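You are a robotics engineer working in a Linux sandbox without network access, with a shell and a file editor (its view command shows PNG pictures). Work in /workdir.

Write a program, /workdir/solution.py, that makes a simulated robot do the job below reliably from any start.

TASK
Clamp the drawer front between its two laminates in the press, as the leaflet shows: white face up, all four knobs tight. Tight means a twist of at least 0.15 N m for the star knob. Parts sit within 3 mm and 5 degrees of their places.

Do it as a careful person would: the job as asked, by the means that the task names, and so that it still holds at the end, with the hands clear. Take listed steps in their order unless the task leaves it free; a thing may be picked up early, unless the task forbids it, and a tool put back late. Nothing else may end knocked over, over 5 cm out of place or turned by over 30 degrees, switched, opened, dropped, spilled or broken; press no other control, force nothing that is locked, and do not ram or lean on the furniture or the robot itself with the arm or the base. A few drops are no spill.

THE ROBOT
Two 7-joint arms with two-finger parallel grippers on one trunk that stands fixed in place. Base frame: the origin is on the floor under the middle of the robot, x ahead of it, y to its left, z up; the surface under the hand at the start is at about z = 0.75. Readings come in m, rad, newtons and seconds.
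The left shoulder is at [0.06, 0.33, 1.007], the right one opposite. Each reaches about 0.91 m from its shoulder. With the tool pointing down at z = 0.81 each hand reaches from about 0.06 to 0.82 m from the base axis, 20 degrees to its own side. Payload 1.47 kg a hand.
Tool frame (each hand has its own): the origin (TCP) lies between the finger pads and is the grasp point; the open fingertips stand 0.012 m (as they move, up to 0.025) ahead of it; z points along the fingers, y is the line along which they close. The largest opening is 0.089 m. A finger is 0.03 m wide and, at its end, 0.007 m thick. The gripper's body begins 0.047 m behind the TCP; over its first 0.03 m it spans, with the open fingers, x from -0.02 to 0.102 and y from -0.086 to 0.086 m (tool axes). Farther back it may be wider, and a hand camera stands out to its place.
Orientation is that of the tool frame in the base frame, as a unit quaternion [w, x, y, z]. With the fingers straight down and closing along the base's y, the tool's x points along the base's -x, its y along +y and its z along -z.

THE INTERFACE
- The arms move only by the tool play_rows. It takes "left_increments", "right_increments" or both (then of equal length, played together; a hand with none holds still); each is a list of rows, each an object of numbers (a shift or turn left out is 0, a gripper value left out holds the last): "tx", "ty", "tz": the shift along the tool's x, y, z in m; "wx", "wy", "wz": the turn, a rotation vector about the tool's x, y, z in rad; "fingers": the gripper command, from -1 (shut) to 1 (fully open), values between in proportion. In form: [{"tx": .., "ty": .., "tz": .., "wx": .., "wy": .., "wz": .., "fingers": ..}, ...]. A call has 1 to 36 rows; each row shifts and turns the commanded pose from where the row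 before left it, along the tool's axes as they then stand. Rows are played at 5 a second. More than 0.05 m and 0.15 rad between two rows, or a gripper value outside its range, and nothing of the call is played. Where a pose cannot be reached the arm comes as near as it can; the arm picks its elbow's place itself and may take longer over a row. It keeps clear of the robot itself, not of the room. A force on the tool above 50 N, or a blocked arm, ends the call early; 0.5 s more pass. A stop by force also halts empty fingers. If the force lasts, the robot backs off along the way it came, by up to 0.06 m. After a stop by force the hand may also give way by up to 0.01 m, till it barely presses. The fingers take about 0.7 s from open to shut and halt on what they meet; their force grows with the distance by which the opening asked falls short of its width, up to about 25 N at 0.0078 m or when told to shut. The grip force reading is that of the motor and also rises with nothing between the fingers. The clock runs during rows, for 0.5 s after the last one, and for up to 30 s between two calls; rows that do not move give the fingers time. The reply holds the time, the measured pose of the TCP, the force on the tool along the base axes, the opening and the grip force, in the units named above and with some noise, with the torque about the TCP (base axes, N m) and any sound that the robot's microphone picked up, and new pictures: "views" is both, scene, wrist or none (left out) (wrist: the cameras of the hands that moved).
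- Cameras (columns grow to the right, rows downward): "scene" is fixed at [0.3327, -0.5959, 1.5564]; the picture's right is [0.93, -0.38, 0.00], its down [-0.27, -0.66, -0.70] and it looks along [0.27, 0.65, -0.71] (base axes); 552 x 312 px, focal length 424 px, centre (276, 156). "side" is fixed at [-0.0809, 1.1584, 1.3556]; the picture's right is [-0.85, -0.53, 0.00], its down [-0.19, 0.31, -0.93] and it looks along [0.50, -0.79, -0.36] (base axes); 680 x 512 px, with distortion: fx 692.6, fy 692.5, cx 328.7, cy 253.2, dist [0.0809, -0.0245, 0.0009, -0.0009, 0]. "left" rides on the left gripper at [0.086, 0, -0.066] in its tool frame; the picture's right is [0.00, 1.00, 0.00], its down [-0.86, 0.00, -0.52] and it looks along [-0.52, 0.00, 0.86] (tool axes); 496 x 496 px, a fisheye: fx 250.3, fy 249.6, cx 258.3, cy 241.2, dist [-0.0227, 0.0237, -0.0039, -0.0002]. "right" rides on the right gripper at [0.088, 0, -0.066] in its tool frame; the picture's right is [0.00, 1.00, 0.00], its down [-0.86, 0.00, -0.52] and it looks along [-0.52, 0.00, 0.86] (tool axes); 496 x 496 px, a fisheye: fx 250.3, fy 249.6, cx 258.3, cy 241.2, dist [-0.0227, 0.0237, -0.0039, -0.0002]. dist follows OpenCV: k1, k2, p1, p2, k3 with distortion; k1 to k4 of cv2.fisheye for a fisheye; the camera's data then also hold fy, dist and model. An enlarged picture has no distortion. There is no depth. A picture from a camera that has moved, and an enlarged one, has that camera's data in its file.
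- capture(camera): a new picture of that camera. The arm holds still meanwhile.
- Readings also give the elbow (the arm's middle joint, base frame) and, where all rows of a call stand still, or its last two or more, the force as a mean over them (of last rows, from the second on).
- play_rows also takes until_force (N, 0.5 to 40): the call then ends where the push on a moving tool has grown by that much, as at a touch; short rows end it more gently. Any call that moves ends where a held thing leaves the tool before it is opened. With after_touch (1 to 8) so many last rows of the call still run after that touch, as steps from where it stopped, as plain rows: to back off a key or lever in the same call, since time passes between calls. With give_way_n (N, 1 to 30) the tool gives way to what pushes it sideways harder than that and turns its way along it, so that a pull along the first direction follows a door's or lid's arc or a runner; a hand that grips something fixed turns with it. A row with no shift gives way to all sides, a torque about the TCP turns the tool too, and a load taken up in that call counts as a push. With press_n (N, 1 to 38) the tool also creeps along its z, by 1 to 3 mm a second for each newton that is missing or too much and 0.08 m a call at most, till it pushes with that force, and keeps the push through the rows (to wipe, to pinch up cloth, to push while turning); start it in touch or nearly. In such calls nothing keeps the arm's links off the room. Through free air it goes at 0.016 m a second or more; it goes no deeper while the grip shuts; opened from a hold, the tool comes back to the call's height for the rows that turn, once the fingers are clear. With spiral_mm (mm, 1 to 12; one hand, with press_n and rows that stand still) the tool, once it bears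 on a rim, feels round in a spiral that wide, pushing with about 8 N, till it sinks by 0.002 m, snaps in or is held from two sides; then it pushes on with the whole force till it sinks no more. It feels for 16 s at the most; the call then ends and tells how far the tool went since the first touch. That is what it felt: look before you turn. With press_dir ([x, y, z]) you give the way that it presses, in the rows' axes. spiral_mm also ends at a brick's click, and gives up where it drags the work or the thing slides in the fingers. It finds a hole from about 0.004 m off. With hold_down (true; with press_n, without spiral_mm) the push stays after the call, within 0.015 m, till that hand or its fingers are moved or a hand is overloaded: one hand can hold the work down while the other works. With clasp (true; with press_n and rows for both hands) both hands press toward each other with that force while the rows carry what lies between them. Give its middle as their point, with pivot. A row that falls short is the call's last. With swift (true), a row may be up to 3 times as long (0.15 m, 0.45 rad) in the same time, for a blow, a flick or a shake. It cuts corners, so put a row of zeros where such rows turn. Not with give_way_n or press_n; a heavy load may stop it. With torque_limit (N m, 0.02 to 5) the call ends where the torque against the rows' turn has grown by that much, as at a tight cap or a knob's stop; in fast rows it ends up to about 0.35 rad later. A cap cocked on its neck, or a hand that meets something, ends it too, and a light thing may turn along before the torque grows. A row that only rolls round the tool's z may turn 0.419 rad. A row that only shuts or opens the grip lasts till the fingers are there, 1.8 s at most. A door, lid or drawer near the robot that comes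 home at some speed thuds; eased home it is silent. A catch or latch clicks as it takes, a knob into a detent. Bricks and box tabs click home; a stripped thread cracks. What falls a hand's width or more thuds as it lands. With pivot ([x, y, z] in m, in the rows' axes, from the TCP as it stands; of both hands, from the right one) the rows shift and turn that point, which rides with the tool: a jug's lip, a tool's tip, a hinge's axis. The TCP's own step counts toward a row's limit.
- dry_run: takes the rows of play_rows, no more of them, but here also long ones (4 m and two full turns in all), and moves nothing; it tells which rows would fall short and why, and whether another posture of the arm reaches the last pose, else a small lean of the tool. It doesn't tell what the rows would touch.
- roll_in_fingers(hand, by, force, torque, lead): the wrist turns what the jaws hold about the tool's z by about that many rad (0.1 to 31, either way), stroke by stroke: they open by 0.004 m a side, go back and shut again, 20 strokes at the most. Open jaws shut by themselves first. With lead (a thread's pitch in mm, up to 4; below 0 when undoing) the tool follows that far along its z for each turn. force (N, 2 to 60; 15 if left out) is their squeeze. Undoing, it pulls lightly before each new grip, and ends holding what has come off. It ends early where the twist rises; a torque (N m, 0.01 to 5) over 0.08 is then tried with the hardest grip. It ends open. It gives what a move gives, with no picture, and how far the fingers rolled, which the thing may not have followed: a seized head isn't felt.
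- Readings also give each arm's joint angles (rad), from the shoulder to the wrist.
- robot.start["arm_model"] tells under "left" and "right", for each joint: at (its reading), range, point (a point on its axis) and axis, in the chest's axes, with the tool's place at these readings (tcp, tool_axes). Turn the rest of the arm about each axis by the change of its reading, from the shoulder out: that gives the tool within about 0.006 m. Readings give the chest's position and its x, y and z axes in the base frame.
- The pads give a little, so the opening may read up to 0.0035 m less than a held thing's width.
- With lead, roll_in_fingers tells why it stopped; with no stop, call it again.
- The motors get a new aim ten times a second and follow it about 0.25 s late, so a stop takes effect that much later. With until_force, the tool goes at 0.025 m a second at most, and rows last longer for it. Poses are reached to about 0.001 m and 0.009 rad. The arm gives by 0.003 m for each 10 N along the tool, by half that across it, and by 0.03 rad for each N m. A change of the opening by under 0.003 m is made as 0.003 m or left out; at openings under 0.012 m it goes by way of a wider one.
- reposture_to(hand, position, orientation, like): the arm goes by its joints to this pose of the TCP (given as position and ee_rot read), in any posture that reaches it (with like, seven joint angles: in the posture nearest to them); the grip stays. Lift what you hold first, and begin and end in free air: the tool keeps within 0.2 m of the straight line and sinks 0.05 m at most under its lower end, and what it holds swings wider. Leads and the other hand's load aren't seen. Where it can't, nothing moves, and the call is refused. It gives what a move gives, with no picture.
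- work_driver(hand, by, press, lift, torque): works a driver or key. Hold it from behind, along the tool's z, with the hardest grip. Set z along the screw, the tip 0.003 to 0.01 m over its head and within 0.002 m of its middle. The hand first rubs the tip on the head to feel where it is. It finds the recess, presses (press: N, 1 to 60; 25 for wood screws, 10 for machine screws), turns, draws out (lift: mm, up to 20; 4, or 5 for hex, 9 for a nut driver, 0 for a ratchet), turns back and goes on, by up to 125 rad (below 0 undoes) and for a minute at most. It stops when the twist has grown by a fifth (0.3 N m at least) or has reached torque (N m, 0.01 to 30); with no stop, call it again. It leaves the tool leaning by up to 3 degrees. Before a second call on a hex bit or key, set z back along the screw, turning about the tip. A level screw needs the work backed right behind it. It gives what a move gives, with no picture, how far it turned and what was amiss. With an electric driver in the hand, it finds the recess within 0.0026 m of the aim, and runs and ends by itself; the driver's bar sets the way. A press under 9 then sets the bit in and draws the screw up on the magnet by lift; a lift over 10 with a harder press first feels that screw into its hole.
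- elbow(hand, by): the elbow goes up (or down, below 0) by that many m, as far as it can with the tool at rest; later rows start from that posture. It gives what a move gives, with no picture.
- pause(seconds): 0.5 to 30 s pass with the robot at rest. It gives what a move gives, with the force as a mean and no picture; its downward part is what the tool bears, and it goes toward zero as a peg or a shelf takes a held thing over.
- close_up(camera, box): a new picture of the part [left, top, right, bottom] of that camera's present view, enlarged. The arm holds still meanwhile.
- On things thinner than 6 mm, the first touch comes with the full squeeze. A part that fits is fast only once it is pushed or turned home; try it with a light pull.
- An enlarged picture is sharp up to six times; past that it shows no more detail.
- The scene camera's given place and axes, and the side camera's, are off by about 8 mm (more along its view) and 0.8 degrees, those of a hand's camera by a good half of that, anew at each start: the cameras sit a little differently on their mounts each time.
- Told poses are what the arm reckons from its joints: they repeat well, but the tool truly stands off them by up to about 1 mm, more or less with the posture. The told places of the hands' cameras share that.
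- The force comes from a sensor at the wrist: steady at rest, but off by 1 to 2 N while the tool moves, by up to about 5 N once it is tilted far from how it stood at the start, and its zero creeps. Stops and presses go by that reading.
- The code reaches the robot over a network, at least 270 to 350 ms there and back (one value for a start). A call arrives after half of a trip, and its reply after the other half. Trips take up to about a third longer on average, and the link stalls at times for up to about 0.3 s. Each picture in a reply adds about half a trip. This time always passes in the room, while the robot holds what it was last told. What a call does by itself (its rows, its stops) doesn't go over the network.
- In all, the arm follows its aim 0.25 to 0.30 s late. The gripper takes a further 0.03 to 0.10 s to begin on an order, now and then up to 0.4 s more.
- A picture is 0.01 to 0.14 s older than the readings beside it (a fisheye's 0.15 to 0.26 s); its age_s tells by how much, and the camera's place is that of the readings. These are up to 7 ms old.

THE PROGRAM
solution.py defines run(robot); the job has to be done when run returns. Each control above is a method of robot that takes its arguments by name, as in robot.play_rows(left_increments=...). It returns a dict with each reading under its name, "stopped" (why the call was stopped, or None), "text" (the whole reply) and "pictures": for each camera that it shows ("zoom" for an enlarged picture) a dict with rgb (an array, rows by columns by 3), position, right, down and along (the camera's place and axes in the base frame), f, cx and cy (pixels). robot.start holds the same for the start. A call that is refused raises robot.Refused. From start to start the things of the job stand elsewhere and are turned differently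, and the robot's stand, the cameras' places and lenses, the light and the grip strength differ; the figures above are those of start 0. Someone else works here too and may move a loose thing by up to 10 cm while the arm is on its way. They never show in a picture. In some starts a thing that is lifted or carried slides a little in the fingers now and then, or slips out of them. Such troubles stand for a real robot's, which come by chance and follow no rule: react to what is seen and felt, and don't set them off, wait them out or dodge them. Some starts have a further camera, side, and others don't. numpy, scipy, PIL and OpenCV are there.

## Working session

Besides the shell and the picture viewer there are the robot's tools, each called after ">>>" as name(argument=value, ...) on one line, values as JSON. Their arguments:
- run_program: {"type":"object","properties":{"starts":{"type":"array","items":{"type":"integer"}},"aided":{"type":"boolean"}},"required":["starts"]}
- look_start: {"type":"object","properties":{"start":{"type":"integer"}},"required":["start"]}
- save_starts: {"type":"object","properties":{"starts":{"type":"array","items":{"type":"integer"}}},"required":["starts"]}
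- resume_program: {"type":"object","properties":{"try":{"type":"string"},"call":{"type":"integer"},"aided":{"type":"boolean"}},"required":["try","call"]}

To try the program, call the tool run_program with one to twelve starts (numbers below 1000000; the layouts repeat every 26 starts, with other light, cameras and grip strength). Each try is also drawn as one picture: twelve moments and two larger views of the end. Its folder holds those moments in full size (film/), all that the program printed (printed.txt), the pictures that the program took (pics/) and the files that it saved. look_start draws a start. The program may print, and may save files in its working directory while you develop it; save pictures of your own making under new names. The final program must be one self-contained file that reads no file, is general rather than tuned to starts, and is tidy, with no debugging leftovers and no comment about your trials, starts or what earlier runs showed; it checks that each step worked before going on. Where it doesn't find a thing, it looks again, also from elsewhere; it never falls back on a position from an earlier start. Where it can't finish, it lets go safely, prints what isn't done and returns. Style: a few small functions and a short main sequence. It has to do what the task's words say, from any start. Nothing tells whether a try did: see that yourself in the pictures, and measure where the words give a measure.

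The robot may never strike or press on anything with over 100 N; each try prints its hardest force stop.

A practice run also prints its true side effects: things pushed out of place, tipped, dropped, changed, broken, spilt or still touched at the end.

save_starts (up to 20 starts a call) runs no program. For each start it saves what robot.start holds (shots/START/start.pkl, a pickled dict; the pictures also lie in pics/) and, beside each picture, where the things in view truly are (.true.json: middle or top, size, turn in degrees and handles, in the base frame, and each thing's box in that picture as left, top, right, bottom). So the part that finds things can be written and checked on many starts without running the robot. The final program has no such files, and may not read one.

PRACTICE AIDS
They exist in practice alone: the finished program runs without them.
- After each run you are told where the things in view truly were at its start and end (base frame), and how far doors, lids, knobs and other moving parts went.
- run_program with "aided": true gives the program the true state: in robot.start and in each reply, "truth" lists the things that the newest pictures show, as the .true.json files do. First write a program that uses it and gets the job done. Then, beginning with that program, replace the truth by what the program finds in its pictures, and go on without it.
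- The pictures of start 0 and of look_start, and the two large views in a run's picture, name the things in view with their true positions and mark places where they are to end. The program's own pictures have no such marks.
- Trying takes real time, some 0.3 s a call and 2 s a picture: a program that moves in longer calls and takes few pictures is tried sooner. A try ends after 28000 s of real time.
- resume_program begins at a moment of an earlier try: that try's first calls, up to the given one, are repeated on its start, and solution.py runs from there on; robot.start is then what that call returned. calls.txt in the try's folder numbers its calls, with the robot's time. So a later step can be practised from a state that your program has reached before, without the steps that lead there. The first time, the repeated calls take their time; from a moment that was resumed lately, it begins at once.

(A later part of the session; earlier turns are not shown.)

```bash
cd /workdir && ls && ls dev && wc -l dev/*.py && cat mk.sh && cat dev/a_vision.py
```

```text
dev
dev_bak1
mk.sh
pics
runs
shots
solution.py
start0
v
a_vision.py
b_arm.py
ba.py
base.py
c_job.py
d_dbg.py
e1.py
e2.py
e3.py
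e4.py
e5.py
e6.py
e7.py
e8.py
g2.py
geo.py
h1.py
l1.py
lay.py
mont.py
p1.py
p2.py
p3.py
s1.py
s2.py
t1.py
t2.py
t3.py
t4.py
t5.py
t6.py
t7.py
t8.py
tr.py
truth.py
vt.py
  420 dev/a_vision.py
  200 dev/b_arm.py
   62 dev/ba.py
   57 dev/base.py
  327 dev/c_job.py
   59 dev/d_dbg.py
   46 dev/e1.py
   13 dev/e2.py
   16 dev/e3.py
   31 dev/e4.py
   30 dev/e5.py
   13 dev/e6.py
   50 dev/e7.py
   37 dev/e8.py
   24 dev/g2.py
   23 dev/geo.py
   15 dev/h1.py
   28 dev/l1.py
   19 dev/lay.py
   14 dev/mont.py
   26 dev/p1.py
   17 dev/p2.py
   20 dev/p3.py
    6 dev/s1.py
   14 dev/s2.py
   12 dev/t1.py
   16 dev/t2.py
    6 dev/t3.py
   42 dev/t4.py
   11 dev/t5.py
   20 dev/t6.py
   17 dev/t7.py
    5 dev/t8.py
   13 dev/tr.py
    7 dev/truth.py
   34 dev/vt.py
 1750 total
cat dev/a_vision.py dev/b_arm.py dev/c_job.py dev/d_dbg.py dev/${1:-e2}.py > solution.py; python3 -c "import solution"; rm -f log.txt
"""Loads the laminate press as its leaflet shows and tightens the four star knobs.

Everything is located with the hand cameras, by fitting the edges of simple solid models.
Poses are 4 x 4 matrices in the base frame; a part's origin is the middle of its underside.
"""
from dataclasses import dataclass
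from itertools import product

import cv2
import numpy as np
from numpy.linalg import inv, norm
from scipy.optimize import least_squares
from scipy.spatial.transform import Rotation

TABLE, BOARD = 0.750, 0.768


# ---------------------------------------------------------------- geometry

def frame(x=0.0, y=0.0, z=0.0, yaw=0.0, pitch=0.0, roll=0.0):
    return pose_of([x, y, z], Rotation.from_euler("ZYX", [yaw, pitch, roll]))


def pose_of(position, rotation):
    pose = np.eye(4)
    pose[:3, :3], pose[:3, 3] = rotation.as_matrix(), position
    return pose


def twist(vector):
    return pose_of(vector[:3], Rotation.from_rotvec(vector[3:]))


def untwist(pose):
    return np.r_[pose[:3, 3], Rotation.from_matrix(pose[:3, :3]).as_rotvec()]


def moved(pose, points):
    return np.asarray(points) @ pose[:3, :3].T + pose[:3, 3]


def raised(pose, by):
    return frame(z=by) @ pose


def heading(vector):
    return np.arctan2(vector[1], vector[0])


def apart(a, b):
    return norm(a[:2, 3] - b[:2, 3])


def behind(eye, points, low, high):
    """Which points a box hides from the eye."""
    rays = points - eye + 1e-12
    a, b = (low - eye) / rays, (high - eye) / rays
    enter, leave = np.minimum(a, b).max(1), np.maximum(a, b).min(1)
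    return (enter < leave) & (enter < 1) & (leave > 0)


class Prism:
    """An upright solid, or a hole, with a counter-clockwise outline."""

    def __init__(self, ring, tangents, low, high, hole=False):
        self.ring, self.low, self.high, self.hole = ring, low, high, hole
        self.tangents = np.c_[tangents / norm(tangents, axis=1)[:, None], np.zeros(len(ring))]
        self.box = np.r_[ring.min(0), low] + 5e-4, np.r_[ring.max(0), high] - 5e-4

    def rim(self, z):
        return np.c_[self.ring, np.full(len(self.ring), z)]

    def edges(self, eye):
        """Rows of point and direction along the edges that show from the eye."""
        facing = np.cross(eye - self.rim(0), self.tangents)[:, 2] > 0
        facing &= not self.hole
        rows = [np.c_[self.rim(self.high), self.tangents][facing | (eye[2] > self.high)],
                np.c_[self.rim(self.low), self.tangents][(facing | (eye[2] < self.low)) & (self.low < self.high)]]
        heights = np.arange(self.low + 0.002, self.high - 0.001, 0.003)
        for i in np.flatnonzero(facing != np.roll(facing, 1)):
            corner = (self.ring[i] + self.ring[i - 1]) / 2
            rows.append(np.reshape([[*corner, z, 0, 0, 1] for z in heights], (-1, 6)))
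        return np.vstack(rows)


def block(length, width, low, high, at=(0, 0)):
    corners = np.array([[1, 1], [-1, 1], [-1, -1], [1, -1], [1, 1]]) * [length / 2, width / 2] + at
    sides = [np.linspace(a, b, int(np.clip(norm(b - a) / 0.003, 8, 30))) for a, b in zip(corners, corners[1:])]
    return Prism(np.vstack(sides), np.vstack([np.gradient(side, axis=0) for side in sides]), low, high)


def disc(radius, low, high, at=(0, 0), lobes=0.0, hole=False):
    angle = np.linspace(0, 2 * np.pi, 60 if radius > 0.005 else 20, endpoint=False)
    ring = (radius - lobes * np.cos(6 * angle))[:, None] * np.c_[np.sin(-angle), np.cos(angle)] + at
    return Prism(ring, np.roll(ring, -1, 0) - np.roll(ring, 1, 0), low, high, hole)


@dataclass(eq=False)
class Part:
    name: str
    solids: list
    width: float = 0.0      # between the jaws, which close along the part's y
    tips: float = 0.0       # height of the fingertips over the part's underside
    ways: int = 2           # turns about its z that look alike
    rests: tuple = ()       # pitch and roll of the ways it may lie after a fall

    def __post_init__(self):
        self.points = np.vstack([s.rim(z) for s in self.solids for z in np.linspace(s.low, s.high, 3)])
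        self.height, self.radius = self.points[:, 2].max(), norm(self.points[:, :2], axis=1).max()
        self.grain = float(np.clip(self.radius / 25, 0.0006, 0.0016))
        self.round = self.ways > 2
        self.spins = [frame(yaw=np.radians(spin)) for spin in range(0, 360, 15 if self.round else 180)]

    def hides(self, eye, points, but=None):
        hidden = [behind(eye, points, *s.box) for s in self.solids if s is not but and not s.hole]
        return np.any(hidden + [np.zeros(len(points), bool)], axis=0)

    def edges(self, eye):
        """Points and directions of the edges that show from the eye, all in the part's frame."""
        rows = [(solid, solid.edges(eye)) for solid in self.solids]
        rows = np.vstack([edge[~self.hides(eye, edge[:, :3], but=solid)] for solid, edge in rows])
        return rows[:, :3], rows[:, 3:]


@dataclass(eq=False)
class Thing:
    part: Part
    pose: np.ndarray
    score: float = 1.0

    def points(self):
        return moved(self.pose, self.part.points)

    def middle(self):
        return moved(self.pose, [0, 0, self.part.height / 2])

    def hides(self, eye, points):
        return self.part.hides(moved(inv(self.pose), eye), moved(inv(self.pose), points))

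    def holds_middle_of(self, other):
        room = np.ptp(self.part.points, axis=0) / 2 + 0.004
        return (abs((other.middle() - self.middle()) @ self.pose[:3, :3]) < room).all()


# ---------------------------------------------------------------- the kit

STUDS = [(-0.048, 0.045), (-0.048, -0.045), (0.048, 0.045), (0.048, -0.045)]
STUD_TOP, GUIDE_TOP = 0.110, 0.059
PRESS = Part("press", [block(0.132, 0.200, 0.022, 0.022), block(0.056, 0.172, 0.032, 0.032),
                       *[block(0.070, 0.0052, 0.059, 0.059, (0, y)) for y in (-0.0916, 0.0916)],
                       *[disc(0.004, 0.030, STUD_TOP - 0.001, at) for at in STUDS]])
LOADED_PRESS = Part("press without its bed", PRESS.solids[:1] + PRESS.solids[2:])
STUD = Part("stud", [disc(0.004, 0.097, STUD_TOP - 0.001), disc(0.003, STUD_TOP, STUD_TOP)])
RISER_PLACES = [(0.010, y) for y in (0.160, 0.246, 0.332, -0.160)]
KIT_BOARD = Part("board", [block(0.49, 0.74, TABLE - BOARD, 0, (0.125, 0))])
FIXTURES = Part("risers, stops and cheeks", [
    *[block(0.012, 0.034, 0, 0.010, (x + side, y)) for x, y in RISER_PLACES for side in (-0.055, 0.055)],
    *[block(0.032, 0.032, 0, 0.010, at) for at in product((-0.061, 0.061), (-0.095, 0.095))],
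    *[block(0.006, 0.022, 0.022, GUIDE_TOP, at) for at in product((-0.032, 0.032), (-0.081, 0.081))]])

PROPPED = ((0.3, 0), (0, 0.35), (0.6, 0), (0, 0.8))
BROWN = Part("brown laminate", [block(0.170, 0.056, 0, 0.0015)], 0.056, -0.003, rests=PROPPED)
FRONT = Part("drawer front", [block(0.170, 0.056, 0, 0.015)], 0.056, 0.003, rests=PROPPED)
WHITE = Part("white laminate", [block(0.170, 0.056, 0, 0.0015)], 0.056, -0.003, rests=PROPPED)
BLOCK = Part("red block", [block(0.170, 0.056, 0, 0.018)], 0.056, 0.004, rests=PROPPED)
BAR = Part("bar", [block(0.126, 0.022, 0, 0.018), *[disc(0.0047, 0, 0.018, (x, 0), hole=True) for x in (-0.048, 0.048)]],
           0.022, 0.004, rests=((0, 1.57), (0.35, 0), (0.35, 1.57), (0, 0.7)))
SPACER = Part("spacer", [disc(0.011, 0, 0.010), disc(0.0047, 0, 0.010, hole=True)],
              0.022, 0.0015, 60, rests=((1.57, 0), (0.6, 0)))
KNOB = Part("knob", [disc(0.0168, 0.010, 0.022, lobes=0.0022), disc(0.010, 0, 0.010), disc(0.0046, 0, 0.022, hole=True)],
            0.038, 0.008, 6, rests=((3.14, 0), (0.77, 0), (1.57, 0), (2.6, 0)))

COLOURS = {BROWN: (111, 89, 74), FRONT: (199, 191, 163), WHITE: (220, 231, 238), BLOCK: (170, 99, 88)}

# Where each part goes, in the press's frame, in the leaflet's order.
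STEPS = [(BROWN, frame(z=0.032, yaw=np.pi / 2)), (FRONT, frame(z=0.0335, yaw=np.pi / 2)),
         (WHITE, frame(z=0.0485, yaw=np.pi / 2)), (BLOCK, frame(z=0.050, yaw=np.pi / 2)),
         *[(BAR, frame(y=y, z=0.068)) for y in (0.045, -0.045)],
         *[(SPACER, frame(*at, 0.086)) for at in STUDS], *[(KNOB, frame(*at, 0.102)) for at in STUDS]]

# The heights that each part lies on when nothing has disturbed it.
RISERS = BOARD + 0.010
LEVELS = {**dict.fromkeys(COLOURS, [RISERS]), **dict.fromkeys((BAR, SPACER, KNOB), [BOARD, TABLE])}

# Points on the leaflet behind the press and on the rim of the board under both, in the press's frame.
LEAFLET = [[0.177 + 0.5 * up, y, 0.866 * up] for up in np.linspace(0, 0.3, 21) for y in np.linspace(-0.21, 0.21, 29)]
BOARD_RIM = [[x, y, 0] for x, y in [*product([-0.12], np.linspace(-0.37, 0.37, 150)),
                                    *product(np.linspace(-0.12, 0.37, 100), [-0.37, 0.37])]]


def fingertip(opening):
    """How far the fingertips stand ahead of the TCP."""
    return np.interp(opening, [0, 0.022, 0.036, 0.055, 0.07, 0.089], [0.0245, 0.025, 0.0243, 0.022, 0.0186, 0.012])


def hand_boxes(opening):
    """Corners of boxes round the hand, in the tool frame; the last two hold the camera."""
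    tip, jaw = fingertip(opening), opening / 2
    link = np.linspace([0, jaw + 0.011, tip - 0.050], [0, 0.048 + 0.4 * opening, tip - 0.069 - 0.2 * opening], 7)
    finger = np.array([[[-0.015, jaw, tip - 0.010], [0.015, jaw + 0.008, tip]],
                       [[-0.015, jaw, -0.047], [0.015, jaw + 0.014, tip - 0.010]],
                       *[[point - [0.007, 0.005, 0.005], point + [0.007, 0.005, 0.005]] for point in link]])
    rest = [[[-0.022, -0.053, -0.080], [0.024, 0.053, -0.047]], [[-0.055, -0.058, -0.25], [0.04, 0.058, -0.08]],
            [[0.040, -0.010, -0.140], [0.075, 0.010, -0.090]], [[0.074, -0.018, -0.11], [0.114, 0.018, -0.060]]]
    return np.vstack([finger, np.sort(finger * [1, -1, 1], axis=1), rest])


# ---------------------------------------------------------------- vision

class View:
    """An enlarged picture from a hand camera, with the hand's state at that moment."""

    def __init__(self, picture, mount, tool, opening):
        axes = np.transpose([picture[key] for key in ("right", "down", "along")])
        self.told = pose_of(picture["position"], Rotation.from_matrix(axes))
        self.camera = self.told @ mount
        self.eye, self.tool, self.opening = self.camera[:3, 3], tool, opening
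        self.focal, self.centre = picture["f"], np.array([picture["cx"], picture["cy"]])
        self.image, self.blurred = np.sqrt(np.asarray(picture["rgb"], np.float32)), {}

    def pixels(self, points, camera=None):
        local = moved(inv(self.camera if camera is None else camera), points)
        return local[..., :2] / np.maximum(local[..., 2:], 1e-3) * self.focal + self.centre

    def pixel_size(self, point):
        return abs(moved(inv(self.camera), point)[2]) / self.focal

    def colours(self, points, blur=0.8):
        """Colours at a two-dimensional array of points."""
        u, blur = self.pixels(points).astype(np.float32), round(blur, 1)
        if blur not in self.blurred:
            self.blurred[blur] = cv2.GaussianBlur(self.image, (0, 0), blur)
        return cv2.remap(self.blurred[blur], u[..., 0], u[..., 1], cv2.INTER_LINEAR, borderMode=cv2.BORDER_REPLICATE)

    def shows(self, points, others=()):
        """Which points are in the picture and hidden neither by the hand nor by the other things."""
        u = self.pixels(points)
        seen = ((u > 3) & (u < np.array(self.image.shape[1::-1]) - 4)).all(1)
        eye, local = moved(inv(self.tool), self.eye), moved(inv(self.tool), points)
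        for low, high in hand_boxes(self.opening)[:-3]:
            seen &= ~behind(eye, local, low - 0.001, high + 0.001)
        for other in others:
            seen &= ~other.hides(self.eye, points)
        return seen


def edge_responses(view, centre, z, grain, half):
    """A level map round the centre of how well the picture shows an edge, for 12 edge directions."""
    x, y = np.mgrid[-half:half + 1, -half:half + 1] * grain
    points = np.dstack([x + centre[0], y + centre[1], np.full(x.shape, z)])
    ortho = view.colours(points, max(0.7, 0.6 * grain / view.pixel_size(points[half, half])))
    gradient = np.gradient(ortho, axis=0) + 1j * np.gradient(ortho, axis=1)
    doubled = (gradient ** 2).sum(2)
    coarse = points[::4, ::4]
    shown = view.shows(coarse.reshape(-1, 3)).reshape(coarse.shape[:2])
    doubled *= cv2.resize(shown.astype(np.float32), x.shape) / (abs(doubled) + 0.06)
    return [cv2.GaussianBlur(-(doubled * np.exp(-2j * angle)).real.astype(np.float32), (0, 0), 0.8)
            for angle in np.arange(12) * np.pi / 12]


def scan(view, part, centre, span, count, tilt=frame()):
    """The likeliest poses of a part with that tilt at the centre's height, up to span from it."""
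    half, margin, maps = int(span / part.grain), int(norm(part.points, axis=1).max() / part.grain) + 2, {}
    yaws = np.arange(0, 2 * np.pi / (part.ways if abs(tilt[2, 2]) > 0.999 else 1), 3 * part.grain / part.radius)
    scores = np.zeros((len(yaws), 2 * half + 1, 2 * half + 1), np.float32)
    ray = (centre - view.eye) / (centre - view.eye)[2]
    for score, yaw in zip(scores, yaws):
        turn = frame(yaw=yaw) @ tilt
        points, directions = (moved(turn, x) for x in part.edges(moved(inv(turn), view.eye - centre)))
        directions = directions - directions[:, 2:] * ray
        clear = norm(directions, axis=1) > 0.2
        cells = np.round(points[clear] / [part.grain, part.grain, 0.002]).astype(int) + [margin, margin, 0]
        for (i, j, level), k in zip(cells, np.round(heading(directions[clear].T) * 12 / np.pi).astype(int) % 12):
            if level not in maps:
                maps[level] = edge_responses(view, centre, centre[2] + 0.002 * level, part.grain, half + margin)
            score += maps[level][k][i:i + 2 * half + 1, j:j + 2 * half + 1]
        score /= len(cells)
    best, poses = scores.max(0), []
    while len(poses) < count and best.max() > 0.15:
        i, j = np.unravel_index(best.argmax(), best.shape)
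        place = centre + np.array([i - half, j - half, 0]) * part.grain
        poses.append(frame(*place, yaws[scores[:, i, j].argmax()]) @ tilt)
        cv2.circle(best, (int(j), int(i)), 10, 0, -1)
    return poses


def edges_in(view, part, pose, others):
    """A part's edge points that the view shows, with the picture's directions along and across the edges."""
    points, along = part.edges(moved(inv(pose), view.eye))
    points, along = moved(pose, points), along @ pose[:3, :3].T
    seen = view.shows(points, others)
    seen &= seen.sum() > max(12, 0.15 * len(seen))
    rays = points[seen] - view.eye
    across = np.cross(along[seen], rays)
    along = np.cross(rays, across)
    return points[seen], *(x / (norm(x, axis=1)[:, None] + 1e-12) for x in (along, across))


def edge_offsets(view, points, directions, normals, reach):
    """How far along each normal the picture's nearest clear edge lies, and whether there is one."""
    size = view.pixel_size(points.mean(0))
    width = max(size, 1.5e-4)
    reach = max(reach, 2 * width)
    steps = np.arange(-reach - width, reach + 1.25 * width, width / 2)
    line = points[:, None] + steps[None, :, None] * normals[:, None]
    profile = np.mean([view.colours(line + k * width * directions[:, None], 0.8 * width / size)
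                       for k in (-3, -1.5, 0, 1.5, 3)], axis=0)
    slope, steps = norm(profile[:, 2:] - profile[:, :-2], axis=2), steps[1:-1]
    before, peak, after = slope[:, :-2], slope[:, 1:-1], slope[:, 2:]
    merit = np.sqrt(peak) * (peak >= before) * (peak >= after) * np.exp(-(steps[1:-1] / reach) ** 2)
    at = np.arange(len(points)), merit.argmax(1)
    fraction = (before - after)[at] / np.minimum(2 * (before - 2 * peak + after)[at], -1e-6)
    return steps[1:-1][at[1]] + fraction.clip(-1, 1) * width / 2, (merit[at] > 0) & (peak[at] > 0.22)


def agreement(view, thing, others=()):
    """How well the picture shows a thing's edges: on the whole, and along their weakest stretch. 1 is best."""
    points, along, across = edges_in(view, thing.part, thing.pose, others)
    if not len(points):
        return 0.0, 0.0
    size = view.pixel_size(points.mean(0))
    width = max(size, 2e-4)
    grid = [points + width * (i * across + j * along) for i in range(-2, 3) for j in range(-2, 3)]
    patch = view.colours(np.array(grid), 0.8 * width / size).reshape(5, 5, -1, 3)
    a = np.average(((patch[2:, 1:-1] - patch[:-2, 1:-1]) ** 2).sum(3).mean(1), 0, [1, 2, 1])
    b = np.average(((patch[1:-1, 2:] - patch[1:-1, :-2]) ** 2).sum(3).mean(1), 0, [1, 2, 1])
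    each, stretch = (a - b) / (a + b + 0.1), max(3, len(points) // 6)
    return each.mean(), np.convolve(each, np.ones(stretch) / stretch, "valid").min()


def fit(views, part, start, slack, reach=0.003, others=()):
    """Draws a part's edges onto the pictures'. Slack is the doubt in the start along and about the base's axes."""
    shift, pose, stiffness = np.zeros(6), start, np.diag(np.array(slack) ** -2.0)
    for span in np.geomspace(reach, 0.0008, 6):
        rows = [np.zeros((0, 8))]
        for view in views:
            points, along, across = edges_in(view, part, pose, others)
            if len(points):
                offsets, found = edge_offsets(view, points, along, across, span)
                rows.append(np.c_[across, np.cross(points - pose[:3, 3], across), offsets, found / len(found)])
        rows, step = np.vstack(rows), np.zeros(6)
        jacobian, offsets, weights = rows[:, :6], rows[:, 6], rows[:, 7] / 1e-4 ** 2
        for _ in range(6):
            weighted = jacobian.T * weights / (1 + (1.5 * (offsets - jacobian @ step) / span) ** 2) ** 2
            step = np.linalg.solve(weighted @ jacobian + stiffness, weighted @ offsets - stiffness @ shift)
        shift += step
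        pose = pose_of(start[:3, 3] + shift[:3], Rotation.from_rotvec(shift[3:]) * Rotation.from_matrix(start[:3, :3]))
    return Thing(part, pose, np.mean([agreement(view, Thing(part, pose), others)[0] for view in views]))


def colour_fits(view, thing):
    """Whether the top of a slab looks more like its own kind than like the other slabs."""
    if thing.part not in COLOURS:
        return True
    top = moved(thing.pose, thing.part.points * [0.7, 0.7, 0] + [0, 0, thing.part.height])
    seen = np.median(view.colours(top[None], 2.0)[0], axis=0) ** 2 + 1

    def unlike(part):
        red, green, blue = np.log(seen / COLOURS[part])
        return norm([red - green, blue - green, 0.15 * green])

    return min(COLOURS, key=unlike) is thing.part


def detect(view, part, centre, span, count, others, tilt=frame()):
    """Things of one part that lie with that tilt at the centre's height, the clearest first."""
    found = []
    for start in scan(view, part, centre, span, count, tilt):
        seen = fit([view], part, start, [0.005, 0.005, 0.0004, 0.002, 0.002, 0.2], 2.5 * part.grain, others).pose
        thing = Thing(part, frame(*seen[:2, 3], centre[2], heading((seen @ inv(tilt))[:, 0])) @ tilt)
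        thing.score = np.mean(agreement(view, thing, others))
        whole = view.shows(thing.points()).mean() > 0.9 and view.shows(thing.points(), others).mean() > 0.5
        if thing.score > (0.4 if part.round else 0.5) and whole and colour_fits(view, thing):
            found.append(thing)
    return sorted(found, key=lambda thing: -thing.score)


def distinct(things):
    """The clearest things, without those that share a place with a clearer one."""
    kept = []
    for thing in sorted(things, key=lambda thing: -thing.score):
        if not any(thing.holds_middle_of(other) or other.holds_middle_of(thing) for other in kept):
            kept.append(thing)
    return kept


ADRIFT = [0.01, 0.01, 0.01, 0.2, 0.2, 0.2]


def guesses(view, part, centre, span, others):
    """Poses, at any height and tilt, that one view suggests for a part."""
    levels = np.arange(TABLE + 0.008, 0.885, 0.6 * part.grain / part.radius)
    starts = [start for (pitch, roll), z in product([(0, 0), *part.rests], levels)
              for start in scan(view, part, np.r_[centre[:2], z], span, 5 if part.round else 2, frame(0, 0, 0, 0, pitch, roll))]
    return sorted((fit([view], part, start, ADRIFT, 3 * part.grain, others) for start in starts), key=lambda t: -t.score)


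def spot_press(view, centre, span):
    """The press as a camera sees it whose seat on the hand is not yet known, or None."""
    fits = [fit([view], PRESS, start, [0.01, 0.01, 0.01, 0.01, 0.01, 0.05], 0.005)
            for z in (-0.006, 0.0, 0.006) for start in scan(view, PRESS, np.r_[centre[:2], BOARD + z], span, 1)]
    best = max(fits, key=lambda thing: thing.score, default=None)
    if best is None or best.score < 0.5:
        return None
    return best.pose if best.pose[0, 0] > 0 else best.pose @ frame(yaw=np.pi)


def calibrate(sightings):
    """The camera's true seat and the press's pose, from (view, press as seen) at several turns of the hand."""
    points = PRESS.points[::7]

    def misses(x):
        press = moved(frame(x[6], x[7], BOARD, x[8]), points)
        rows = [(view.pixels(press, view.told @ twist(x[:6])) - view.pixels(moved(seen, points))).ravel()
                for view, seen in sightings]
        return np.concatenate(rows + [x[:6] / [0.003, 0.003, 0.003, 0.005, 0.005, 0.005]])

    first = sightings[0][1]
    x = least_squares(misses, np.r_[np.zeros(6), first[:2, 3], heading(first[:, 0])], x_scale=1e-3, loss="soft_l1").x
    return twist(x[:6]), frame(x[6], x[7], BOARD, x[8]), np.mean(abs(misses(x)))
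```

```bash
cd /workdir && cat dev/b_arm.py
```

```text
# ---------------------------------------------------------------- arms

CRUISE = 0.945      # height of the TCP at which a held part clears the loaded press
STILL = {"tx": 0.0}


class Setback(Exception):
    """A step went wrong and may be tried again."""


class Unfinished(Exception):
    """The job can't go on."""


def level_unit(angle):
    return np.array([np.cos(angle), np.sin(angle)])


def fingers(opening):
    return {"fingers": float(np.clip(opening / 0.0445 - 1, -1, 1))}


def tool_at(x, y, z, yaw, lean=0.0):
    """Fingers down, the camera on the side that yaw points to, the fingers leaning that way."""
    return frame(x, y, z, yaw, -lean, np.pi)


class Arm:
    def __init__(self, robot, side):
        self.robot, self.side, self.sign = robot, side, 1 if side == "left" else -1
        self.shoulder = robot.start["chest position"] + np.array([0.06, 0.33 * self.sign, 0])
        self.lens = robot.start["pictures"][side]
        self.note(robot.start)
        self.seat = inv(self.tool) @ View(self.lens, np.eye(4), self.tool, self.opening).told
        self.mount, self.parked = np.eye(4), False

    def note(self, reply):
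        """Keeps a reply's readings, and tells whether its call ran to the end."""
        w, x, y, z = reply[self.side + "_ee_rot"]
        self.tool = pose_of(reply[self.side + "_position"], Rotation.from_quat([x, y, z, w]))
        self.opening, self.reply = reply[self.side + "_width"], reply
        return not reply["stopped"]

    def swing(self, tool):
        """The wrist's turn: 0 with the camera away from the shoulder, its ends near half a turn."""
        return (heading(tool[:, 0]) - heading(tool[:3, 3] - self.shoulder) + np.pi) % (2 * np.pi) - np.pi

    def spare(self, tool):
        """How much farther the arm could stretch at this pose."""
        along = tool[:3, 2]
        flange = tool[:3, 3] - 0.2465 * along - self.shoulder
        out = flange - (flange @ along) * along
        return 0.640 - norm(flange - 0.076 * out / norm(out))

    def play(self, rows, **options):
        self.parked = False
        return all(self.note(self.robot.play_rows(**{self.side + "_increments": rows[i:i + 36]}, **options))
                   for i in range(0, len(rows), 36))

    def rows_through(self, goals, step):
        """Rows along straight lines through the goals, with the wrist turning the way that it can."""
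        def numbers(tool):
            _, pitch, roll = Rotation.from_matrix(tool[:3, :3] * [1, -1, -1]).as_euler("ZYX")
            return np.r_[tool[:3, 3], heading(tool[:3, 3] - self.shoulder) + self.swing(tool), pitch, roll + np.pi]

        stops, poses = [numbers(tool) for tool in (self.tool, *goals)], [self.tool]
        for a, b in zip(stops, stops[1:]):
            count = int(max(norm((b - a)[:3]) / step, abs(b - a)[3:].sum() / 0.14)) + 1
            poses += [frame(*x) for x in np.linspace(a, b, count + 1)[1:]]
        return [dict(zip(("tx", "ty", "tz", "wx", "wy", "wz"), untwist(inv(a) @ b).tolist()))
                for a, b in zip(poses, poses[1:])]

    def move(self, *goals):
        for way in (goals, goals[-1:]):
            if not self.play(self.rows_through(way, 0.045) + [STILL] * 2):
                raise Setback(f"the {self.side} arm was stopped: {self.reply['stopped']}")
            if norm((goals[-1] - self.tool)[:3, 3]) < 0.012:
                return
        raise Setback(f"the {self.side} arm fell short")

    def travel(self, goal, opening=None):
        """Up to cruising height, across, and down to the goal."""
        turn, lift = self.reply[self.side + "_joint angles"][:2]
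        if (lift < 0.05 or abs(turn) > 1.7) and norm((goal[:3, 3] - self.shoulder)[:2]) > 0.48:
            self.unfold(heading(goal[:3, 3] - self.shoulder), self.swing(goal))
        ends = [raised(tool, max(0.0, CRUISE - tool[2, 3])) for tool in (self.tool, goal)]
        self.move(*ends, goal)
        if opening is not None and abs(opening - self.opening) > 0.002:
            self.jaws(opening)

    def settle(self, goal):
        """Comes down on a nearby goal as exactly as the joints allow."""
        self.move(raised(goal, 0.008), goal)
        for _ in range(2):
            if apart(self.tool, goal) > 5e-4:
                self.move(goal)

    def lower(self, goal, force=5):
        """Goes gently toward the goal until it touches something. Returns how far above the goal it is."""
        self.play(self.rows_through([goal], 0.003), until_force=force)
        return self.tool[2, 3] - goal[2, 3]

    def feel_in(self):
        """Feels round for the way on, where a hole has come down beside its stud."""
        self.play([STILL] * 5, press_n=8, spiral_mm=4, press_dir=(-self.tool[2, :3]).tolist())

    def jaws(self, opening):
        self.play([fingers(opening)])

    def park(self):
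        if not self.parked:
            self.travel(tool_at(0.38, 0.50 * self.sign, 1.04, 0.3 * self.sign))
            self.parked = True

    def unfold(self, out, swing=0.0):
        """Brings the elbow up and ahead, high over the bench: a folded arm would wind up on reaching out."""
        self.move(raised(self.tool, max(0.0, 1.01 - self.tool[2, 3])))
        tool = tool_at(*self.shoulder[:2] + 0.51 * level_unit(out), 1.03, out + np.clip(swing, -2.5, 2.5))
        x, y, z, w = Rotation.from_matrix(tool[:3, :3]).as_quat().tolist()
        try:
            reply = self.robot.reposture_to(hand=self.side, position=tool[:3, 3].tolist(), orientation=[w, x, y, z],
                                            like=[0.0, 0.3, 0.0, 1.8, 0.0, 1.2, float(swing * self.sign)])
        except self.robot.Refused:
            return
        if not self.note(reply):
            raise Setback(f"the {self.side} arm was stopped: {reply['stopped']}")

    def overlook(self, point, height, swing=0.0, aside=0.0):
        """Brings the camera to that height over the point, or aside of it, as nearly as the arm reaches."""
        out = heading(point - self.shoulder)
        lean = 0.0 if aside else 0.25 * max(np.cos(swing), 0.2)
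        for back in np.arange(0, 0.4, 0.02):
            eye = point[:2] + aside * level_unit(out + swing) - back * level_unit(out)
            tool = tool_at(*eye, BOARD + height, out + swing, lean) @ frame(*-self.seat[:3, 3])
            tool = tool @ frame(yaw=self.swing(tool) - np.clip(self.swing(tool), -2.8, 2.8))
            if self.spare(tool) > 0.01:
                break
        self.travel(tool, 0.089)

    def look(self, points, margin):
        """A view that just takes in the points, with a margin in metres round them."""
        local = moved(inv(self.tool @ self.seat @ self.mount), points)
        rays, pad = local[:, :2] / np.maximum(local[:, 2:], 0.02), margin / np.median(norm(local, axis=1))
        (left, top), (right, bottom) = (rays.min(0) - pad).clip(-1.6, 0.9), (rays.max(0) + pad).clip(-0.9, 1.6)
        x, y = (left + right) / 2, (top + bottom) / 2
        sides = np.array([[left, y], [x, top], [right, y], [x, bottom]])
        off = norm(sides, axis=1)[:, None] + 1e-9
        pixels = sides * np.arctan(off) / off * self.lens["f"] + [self.lens["cx"], self.lens["cy"]]
        box = pixels[range(4), [0, 1, 0, 1]].clip(0, self.lens["rgb"].shape[0])
        picture = self.robot.close_up(camera=self.side, box=box.round().tolist())["pictures"]["zoom"]
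        return View(picture, self.mount, self.tool, self.opening)

    def look_round(self, point, span):
        return self.look(point + span * np.array([[1, 0, 0], [-1, 0, 0], [0, 1, 0], [0, -1, 0]]), 0.0)


# ---------------------------------------------------------------- grasps

# The fingers' lean, where along the fingertips' edge the part's middle lies, and their tilt toward one jaw.
FITTING_STYLES = [(0, 0, 0), (0, -0.007, 0), (0, 0.007, 0), (0.2, -0.008, 0), (0.38, -0.009, 0), (0.55, -0.009, 0)]
# These only serve to bring a part to where it can be taken properly.
SHIFTING_STYLES = {ON_EDGE: [(0, -0.011, 0), (0, 0.011, 0)], BAR: list(product((0, 0.3), [0], (-0.25, 0.25)))}
GAP = 0.013     # the jaws open this much wider than the part


def grasp_of(part, style):
    """The tool's pose in the frame of the part that it holds."""
    lean, offset, tilt = style
    height = part.tips + (0.015 + offset) * np.sin(lean) + 0.016 * abs(tilt)
    return frame(z=height, roll=tilt) @ tool_at(0, 0, 0, 0, lean) @ frame(-offset, 0, -fingertip(part.width))


def room(tool, opening, obstacles):
    """The least distance between the hand and the obstacle points that stand higher than its fingertips."""
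    lowest = moved(tool, [[x, 0, fingertip(opening)] for x in (-0.015, 0.015)])[:, 2].min()
    local = moved(inv(tool), obstacles[obstacles[:, 2] > lowest - 5e-4])[:, None]
    boxes = hand_boxes(opening)
    return norm(np.maximum(0, np.maximum(boxes[:, 0] - local, local - boxes[:, 1])), axis=2).min(initial=0.1)


def merit(arm, tool, opening, obstacles):
    """How well a pose suits the arm and its surroundings; below 0 it won't do."""
    spare = min(arm.spare(tool), arm.spare(raised(tool, CRUISE - tool[2, 3])))
    swing, lean = abs(arm.swing(tool)), abs(np.arcsin(tool[2, 0]))
    if spare < 0 or swing > (2.92 if lean < 0.1 else 1.9):
        return -1.0
    clear = room(tool, opening, obstacles)
    if clear < 0.0012:
        return -1.0
    return 1 + 200 * min(clear, 0.005) + 60 * min(clear, 0.012) + 15 * min(spare, 0.02) - 1.2 * lean - 0.03 * swing ** 2


def best_spin(arm, thing, grasp, obstacles):
    """The best of the turns about the vertical for a grasp of a thing, as (merit, turn)."""
    near = obstacles[norm(obstacles - thing.pose[:3, 3], axis=1) < 0.24]
    turns = [frame(yaw=np.radians(spin)) for spin in thing.part.spins]
    merits = [merit(arm, thing.pose @ turn @ grasp, thing.part.width + GAP, near) for turn in turns]
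    return max(merits), turns[int(np.argmax(merits))]
```

```bash
cd /workdir && cat dev/c_job.py
```

```text
# ---------------------------------------------------------------- finding things

class Bench:
    """The arms, and what is known of the press and the parts."""

    def __init__(self, robot):
        self.arms = [Arm(robot, "left"), Arm(robot, "right")]
        self.press = None
        self.loose, self.doubted = [], []
        self.fitted = []    # their poses are in the press's frame

    def use(self, arm):
        for other in self.arms:
            if other is not arm:
                other.park()
        return arm

    def nearest_arm(self, point):
        return self.use(min(self.arms, key=lambda arm: norm((point - arm.shoulder)[:2]) + 0.03 * arm.parked))

    def stack(self):
        return [Thing(thing.part, self.press @ thing.pose) for thing in self.fitted]

    def screens(self):
        """The things that may hide a loose part."""
        return [Thing(KIT_BOARD, self.press), *self.stack()]

    def obstacles(self, but=None):
        """Points that the hand must keep off; the room under a fitted knob can't be entered from above."""
        shafts = [Thing(KNOB, raised(t.pose, z)) for t in self.stack() if t.part is KNOB for z in (-0.02, -0.04)]
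        things = [Thing(PRESS, self.press), *self.stack(), *shafts, *self.loose]
        return np.vstack([moved(self.press, LEAFLET + BOARD_RIM)] + [t.points()[::2] for t in things if t is not but])

    def at_hand(self, part):
        return [thing for thing in self.loose if thing.part.solids is part.solids]

    def missing(self, part):
        return sum(kind.solids is part.solids for kind, _ in STEPS[len(self.fitted):]) - len(self.at_hand(part))

    def may_lie(self, thing):
        """Whether there is something to lie on at the thing's place and height."""
        x, y, _ = moved(inv(self.press), thing.pose[:3, 3])
        on_board, in_press = -0.12 < x < 0.37 and abs(y) < 0.37, abs(x) < 0.07 and abs(y) < 0.105
        return on_board == (thing.pose[2, 3] > TABLE + 0.005) and not in_press


def find_press(bench):
    for x, y in product((0.60, 0.48, 0.72), (0.12, 0.30, -0.06, -0.24, 0.48, -0.42)):
        point = np.array([x, y, BOARD])
        arm = bench.nearest_arm(point)
        arm.overlook(point, 0.33)
        bench.press = spot_press(arm.look_round(point, 0.23), point, 0.14)
        if bench.press is not None:
            return
    raise Unfinished("the press wasn't found")


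def calibrate_arm(bench, arm):
    """Finds how the hand's camera sits, by looking at the press from several places and turns of the hand."""
    sightings = []
    for swing, y in ((2.1, 0), (1.1, 0), (0, 0.06), (0, -0.06), (-1.1, 0), (-2.1, 0), (-1.6, 0), (-0.5, 0), (0.5, 0), (1.6, 0)):
        bench.use(arm).overlook(moved(bench.press, [0, y, 0]), 0.26, swing)
        view = arm.look(moved(bench.press, PRESS.points), 0.02)
        seen = spot_press(view, bench.press[:3, 3], 0.04)
        if seen is not None:
            sightings.append((view, seen))
        if len(sightings) == 6:
            break
    if len(sightings) < 3:
        raise Unfinished(f"the {arm.side} camera doesn't make out the press")
    arm.mount, bench.press, _ = calibrate(sightings)


def review(bench, point, slant=None):
    """Looks at the area round a point, from above or on a slant from that side, and notes what lies there."""
    arm = bench.nearest_arm(point)
    parts = [part for part in LEVELS if bench.missing(part) + len(bench.at_hand(part))]
    if slant is None:
        arm.overlook(point, 0.27)
        span, parts = 0.16, [part for part in parts if part is not ON_EDGE]
    else:
        arm.overlook(point, 0.26, slant * arm.sign, 0.17)
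        span = 0.11
    view = arm.look_round(point, span)
    found = [thing for part in parts for z in LEVELS[part]
             for thing in detect(view, part, np.r_[point[:2], z], span, 6, bench.screens()) if bench.may_lie(thing)
             and (thing.score > 0.7 or not any(d.part is part and apart(d.pose, thing.pose) < 0.005 for d in bench.doubted))]
    known, bench.loose = sorted(bench.loose + found, key=lambda thing: -thing.score), []
    for thing in known:
        if not any(thing.covers(other) or other.covers(thing) for other in bench.loose):
            bench.loose.append(thing)


def tiles(bench):
    return [moved(bench.press, [x, y, 0]) for k, y in enumerate((0.28, 0.12, -0.06, -0.22, -0.37))
            for x in (-0.11, 0.01, 0.13)[::(-1) ** k]]


def hunt(bench, part, near):
    """Looks from ever farther places and other sides until all things of a part are found."""
    places = sorted(tiles(bench), key=lambda point: norm(point - near))
    looks = [(near, None)] + [(point, slant) for point in places for slant in (None, 1.7, 2.7, -2.2)]
    for point, slant in looks:
        if bench.missing(part) <= 0:
            return
        review(bench, point, slant)


# ---------------------------------------------------------------- moving things

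def free_spot(bench, part):
    """A place on the table in front of the board where one hand can leave a part for the other."""
    spots = [bench.press @ frame(-0.175, y, TABLE - BOARD, np.pi / 2) for y in (-0.05, 0.03, 0.11, -0.13)]
    others = np.vstack([[9, 9, 0]] + [thing.points() for thing in bench.loose])
    return max(spots, key=lambda spot: min(norm((others - spot[:3, 3])[:, :2], axis=1).min(), part.radius + 0.06))


@dataclass
class Plan:
    arm: Arm
    thing: Thing
    grasp: np.ndarray
    direct: bool    # whether the grasp also serves for fitting the thing
    roomy: bool
    merit: float


def plans_for(bench, thing, seat):
    part, obstacles = thing.part, bench.obstacles(but=thing)
    fitting_styles = [] if part is ON_EDGE else FITTING_STYLES
    for arm, style in product(bench.arms, fitting_styles + SHIFTING_STYLES.get(part, [])):
        grasp = grasp_of(part, style)
        taking, turn = best_spin(arm, thing, grasp, obstacles)
        if taking > 0:
            fitting = best_spin(arm, Thing(part, bench.press @ seat), grasp, obstacles)[0]
            direct = fitting > 0 and style in fitting_styles
            roomy = room(thing.pose @ turn @ grasp, part.width + GAP, obstacles) > 0.004
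            yield Plan(arm, thing, turn @ grasp, direct, roomy, taking + direct * (fitting + 1) - 15 * abs(style[1]))


def choose(bench, part, seat):
    """The plan to go on with. Awkward things go first, as the press gets ever more in their way."""
    plans = [max(plans_for(bench, thing, seat), key=lambda plan: (plan.roomy, plan.direct, plan.merit), default=None)
             for thing in bench.at_hand(part)]
    if not any(plans):
        bench.loose = [thing for thing in bench.loose if thing not in bench.at_hand(part)]
        raise Setback(f"no {part.name} can be taken")
    return max(filter(None, plans), key=lambda plan: (plan.roomy, plan.direct, plan.merit * (-1) ** plan.roomy))


def look_again(bench, arm, thing):
    """Renews a thing's pose from just above it."""
    found = detect(arm.look(thing.points(), 0.025), thing.part, thing.pose[:3, 3], 0.02, 3, bench.screens())
    if not found:
        bench.loose.remove(thing)
        bench.doubted.append(thing)
        raise Setback(f"the {thing.part.name} isn't where it was seen")
    period = 2 * np.pi / thing.part.ways
    turn = heading((inv(thing.pose) @ found[0].pose)[:, 0])
    thing.pose = found[0].pose @ frame(yaw=-period * round(turn / period))


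def holds(arm, part):
    return abs(arm.opening - part.width) < 0.0045


def pick(bench, arm, thing, grasp):
    part = thing.part
    bench.use(arm).travel(raised(thing.pose @ grasp, 0.055), part.width + GAP)
    look_again(bench, arm, thing)
    tool = thing.pose @ grasp
    if merit(arm, tool, part.width + GAP, bench.obstacles(but=thing)) < 0:
        raise Setback(f"the {part.name} needs another grasp")
    arm.settle(raised(tool, 0.035))
    bench.loose.remove(thing)
    if arm.lower(tool) > 0.002:
        raise Setback(f"the fingers met something on their way to the {part.name}")
    arm.jaws(part.width - 0.009)
    if not holds(arm, part):
        raise Setback(f"the fingers didn't get the {part.name}")


def let_go(arm, part):
    arm.jaws(part.width + 0.011)
    arm.move(raised(arm.tool, 0.055))


def in_hand(arm, part, grasp):
    """The grasp as it really is."""
    expected = Thing(part, arm.tool @ inv(grasp))
    view = arm.look(expected.points(), 0.012)
    held = fit(view, part, expected.pose, [0.004, 0.004, 0.001, 0.02, 0.02, 0.05], 0.003)
    if held.score < 0.5 or not holds(arm, part):
        raise Setback(f"the {part.name} isn't in the hand as it was taken")
    return inv(held.pose) @ arm.tool


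def set_down(bench, arm, part, grasp, spot):
    """Leaves the held part at a spot. A spacer that stood on edge is tipped, so that it falls flat."""
    if part is ON_EDGE:
        tool = tool_at(*spot[:3, 3], heading(spot[:3, 3] - arm.shoulder), 0.8 if inv(grasp)[0, 3] < 0 else -0.55)
        tool = raised(tool, spot[2, 3] - moved(tool @ inv(grasp), part.points)[:, 2].min())
        thing = Thing(SPACER, frame(*(tool @ inv(grasp))[:2, 3], spot[2, 3]))
    else:
        thing = Thing(part, spot @ best_spin(arm, Thing(part, spot), grasp, bench.obstacles())[1])
        tool = thing.pose @ grasp
    arm.travel(raised(tool, 0.025))
    arm.lower(raised(tool, -0.003), 3)
    let_go(arm, part)
    bench.loose.append(thing)


def sight_press(bench, arm, held, seat):
    """The press's pose as this hand sees it from where it is; judged by the one stud that a ring goes on."""
    mark = Thing(STUD, bench.press @ frame(*seat[:2, 3])) if held.part in (SPACER, KNOB) else Thing(LOADED_PRESS, bench.press)
    view = arm.look(mark.points(), 0.008)
    seen = fit(view, mark.part, mark.pose, [0.002, 0.002, 0.0003, 0.002, 0.002, 0.01], 0.003, [held, *bench.stack()])
    return seen.pose @ inv(mark.pose) @ bench.press if seen.score > 0.45 else bench.press


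def seat_by_feel(arm, part, goal, entry):
    """Lowers the held part to its goal, which lies that far under the way in. Tells whether it got there."""
    for force in (5, 9, 5, 9):
        short = arm.lower(raised(goal, -0.002), force) - 0.002
        if force > 5 and short > entry - 0.003 and part not in COLOURS:
            arm.feel_in()
            short = arm.tool[2, 3] - goal[2, 3]
            goal[:2, 3] = arm.tool[:2, 3]
        if short < 0.003 + max(0.0, -1.3 * part.tips):
            return True
    return False


def insert(bench, arm, part, grasp, seat):
    """Puts the held part into its seat, given in the press's frame, and lets go of it there."""
    seat = seat @ best_spin(arm, Thing(part, bench.press @ seat), grasp, bench.obstacles())[1]
    entry = (GUIDE_TOP if part in COLOURS else STUD_TOP) - seat[2, 3]
    for _ in range(3):
        arm.travel(raised(bench.press @ seat @ grasp, STUD_TOP + (0.028 if part in (SPACER, KNOB) else 0.016) - seat[2, 3]))
        grasp = in_hand(arm, part, grasp)
        goal = sight_press(bench, arm, Thing(part, arm.tool @ inv(grasp)), seat) @ seat @ grasp
        arm.settle(raised(goal, entry + 0.004))
        if seat_by_feel(arm, part, goal, entry):
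            let_go(arm, part)
            return seat
    raise Setback(f"the {part.name} doesn't go down to its seat")


def confirm(bench, arm, part, seat):
    """Checks by eye that a part lies in its seat, and notes it as fitted."""
    meant = Thing(part, bench.press @ seat)
    view = arm.look(meant.points(), 0.012)
    seen = fit(view, part, meant.pose, [0.002, 0.002, 0.001, 0.01, 0.01, 0.1], 0.002, [Thing(PRESS, bench.press)])
    if seen.score < 0.5 or norm((seen.pose - meant.pose)[:3, 3]) > 0.003 or not colour_fits(view, seen):
        raise Setback(f"the {part.name} isn't seen in its seat")
    bench.fitted.append(Thing(part, seat))


def install(bench, part, seat):
    near = np.mean([thing.pose[:3, 3] for thing in bench.at_hand(part)] or [bench.press[:3, 3]], axis=0)
    for _ in range(6):
        try:
            hunt(bench, part, near)
            plan = choose(bench, part, seat)
            arm, thing, grasp, direct = plan.arm, plan.thing, plan.grasp, plan.direct
            near = thing.pose[:3, 3]
            pick(bench, arm, thing, grasp)
            if direct:
                confirm(bench, arm, part, insert(bench, arm, part, grasp, seat))
                return
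            set_down(bench, arm, thing.part, grasp, free_spot(bench, part))
        except Setback as setback:
            print(f"Trying again: {setback}.")
            if "where it was seen" not in str(setback):
                raise Unfinished(str(setback))
    raise Unfinished(f"the {part.name} couldn't be fitted")


# ---------------------------------------------------------------- tightening

SWEEP, TIGHT = 2.4, 0.33


def take_knob(bench, knob):
    """Brings an open hand down round a knob that sits on its stud, with the wrist wound back."""
    point = (bench.press @ knob.pose)[:3, 3]
    arm = bench.nearest_arm(point)
    tool = frame(*point, heading(point - arm.shoulder) + SWEEP) @ grasp_of(KNOB, FITTING_STYLES[0])
    arm.travel(raised(tool, 0.025), KNOB.width + GAP)
    arm.settle(raised(tool, 0.02))
    if arm.lower(tool) > 0.003:
        raise Setback("the fingers met something on their way to a knob")
    return arm


def turn_knob(bench, knob, strokes, step, torque):
    """Turns a knob down in strokes of twelve steps till it resists with that torque. Returns the angle, or None."""
    arm, turned, tight = take_knob(bench, knob), 0.0, False
    for _ in range(strokes):
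        arm.jaws(KNOB.width - 0.009)
        if not holds(arm, KNOB):
            raise Setback("a knob isn't on its stud")
        start = arm.swing(arm.tool)
        tight = not arm.play([{"tz": 0.0024 * step}] + [{"wz": step}] * 12, torque_limit=torque)
        turned += start - arm.swing(arm.tool)
        arm.jaws(KNOB.width + GAP)
        if tight:
            break
        arm.play([{"wz": -step}] * 12)
    knob.pose = raised(knob.pose, -0.00125 * turned / (2 * np.pi))
    arm.move(raised(arm.tool, 0.03))
    return turned if tight else None


def tighten(bench):
    """Runs the knobs down evenly, so that the bars stay level, and tightens them crosswise till none gives."""
    knobs = [bench.fitted[i] for i in (-4, -1, -3, -2)]
    for strokes in (7, 3):
        for knob in knobs:
            turn_knob(bench, knob, strokes, 2 * SWEEP / 12, 0.15)
    for _ in range(4):
        angles = [turn_knob(bench, knob, 3, 0.08, TIGHT) for knob in knobs]
        if all(angle is not None and angle < 0.6 for angle in angles):
            return
    raise Unfinished("the knobs don't all hold their twist")
```

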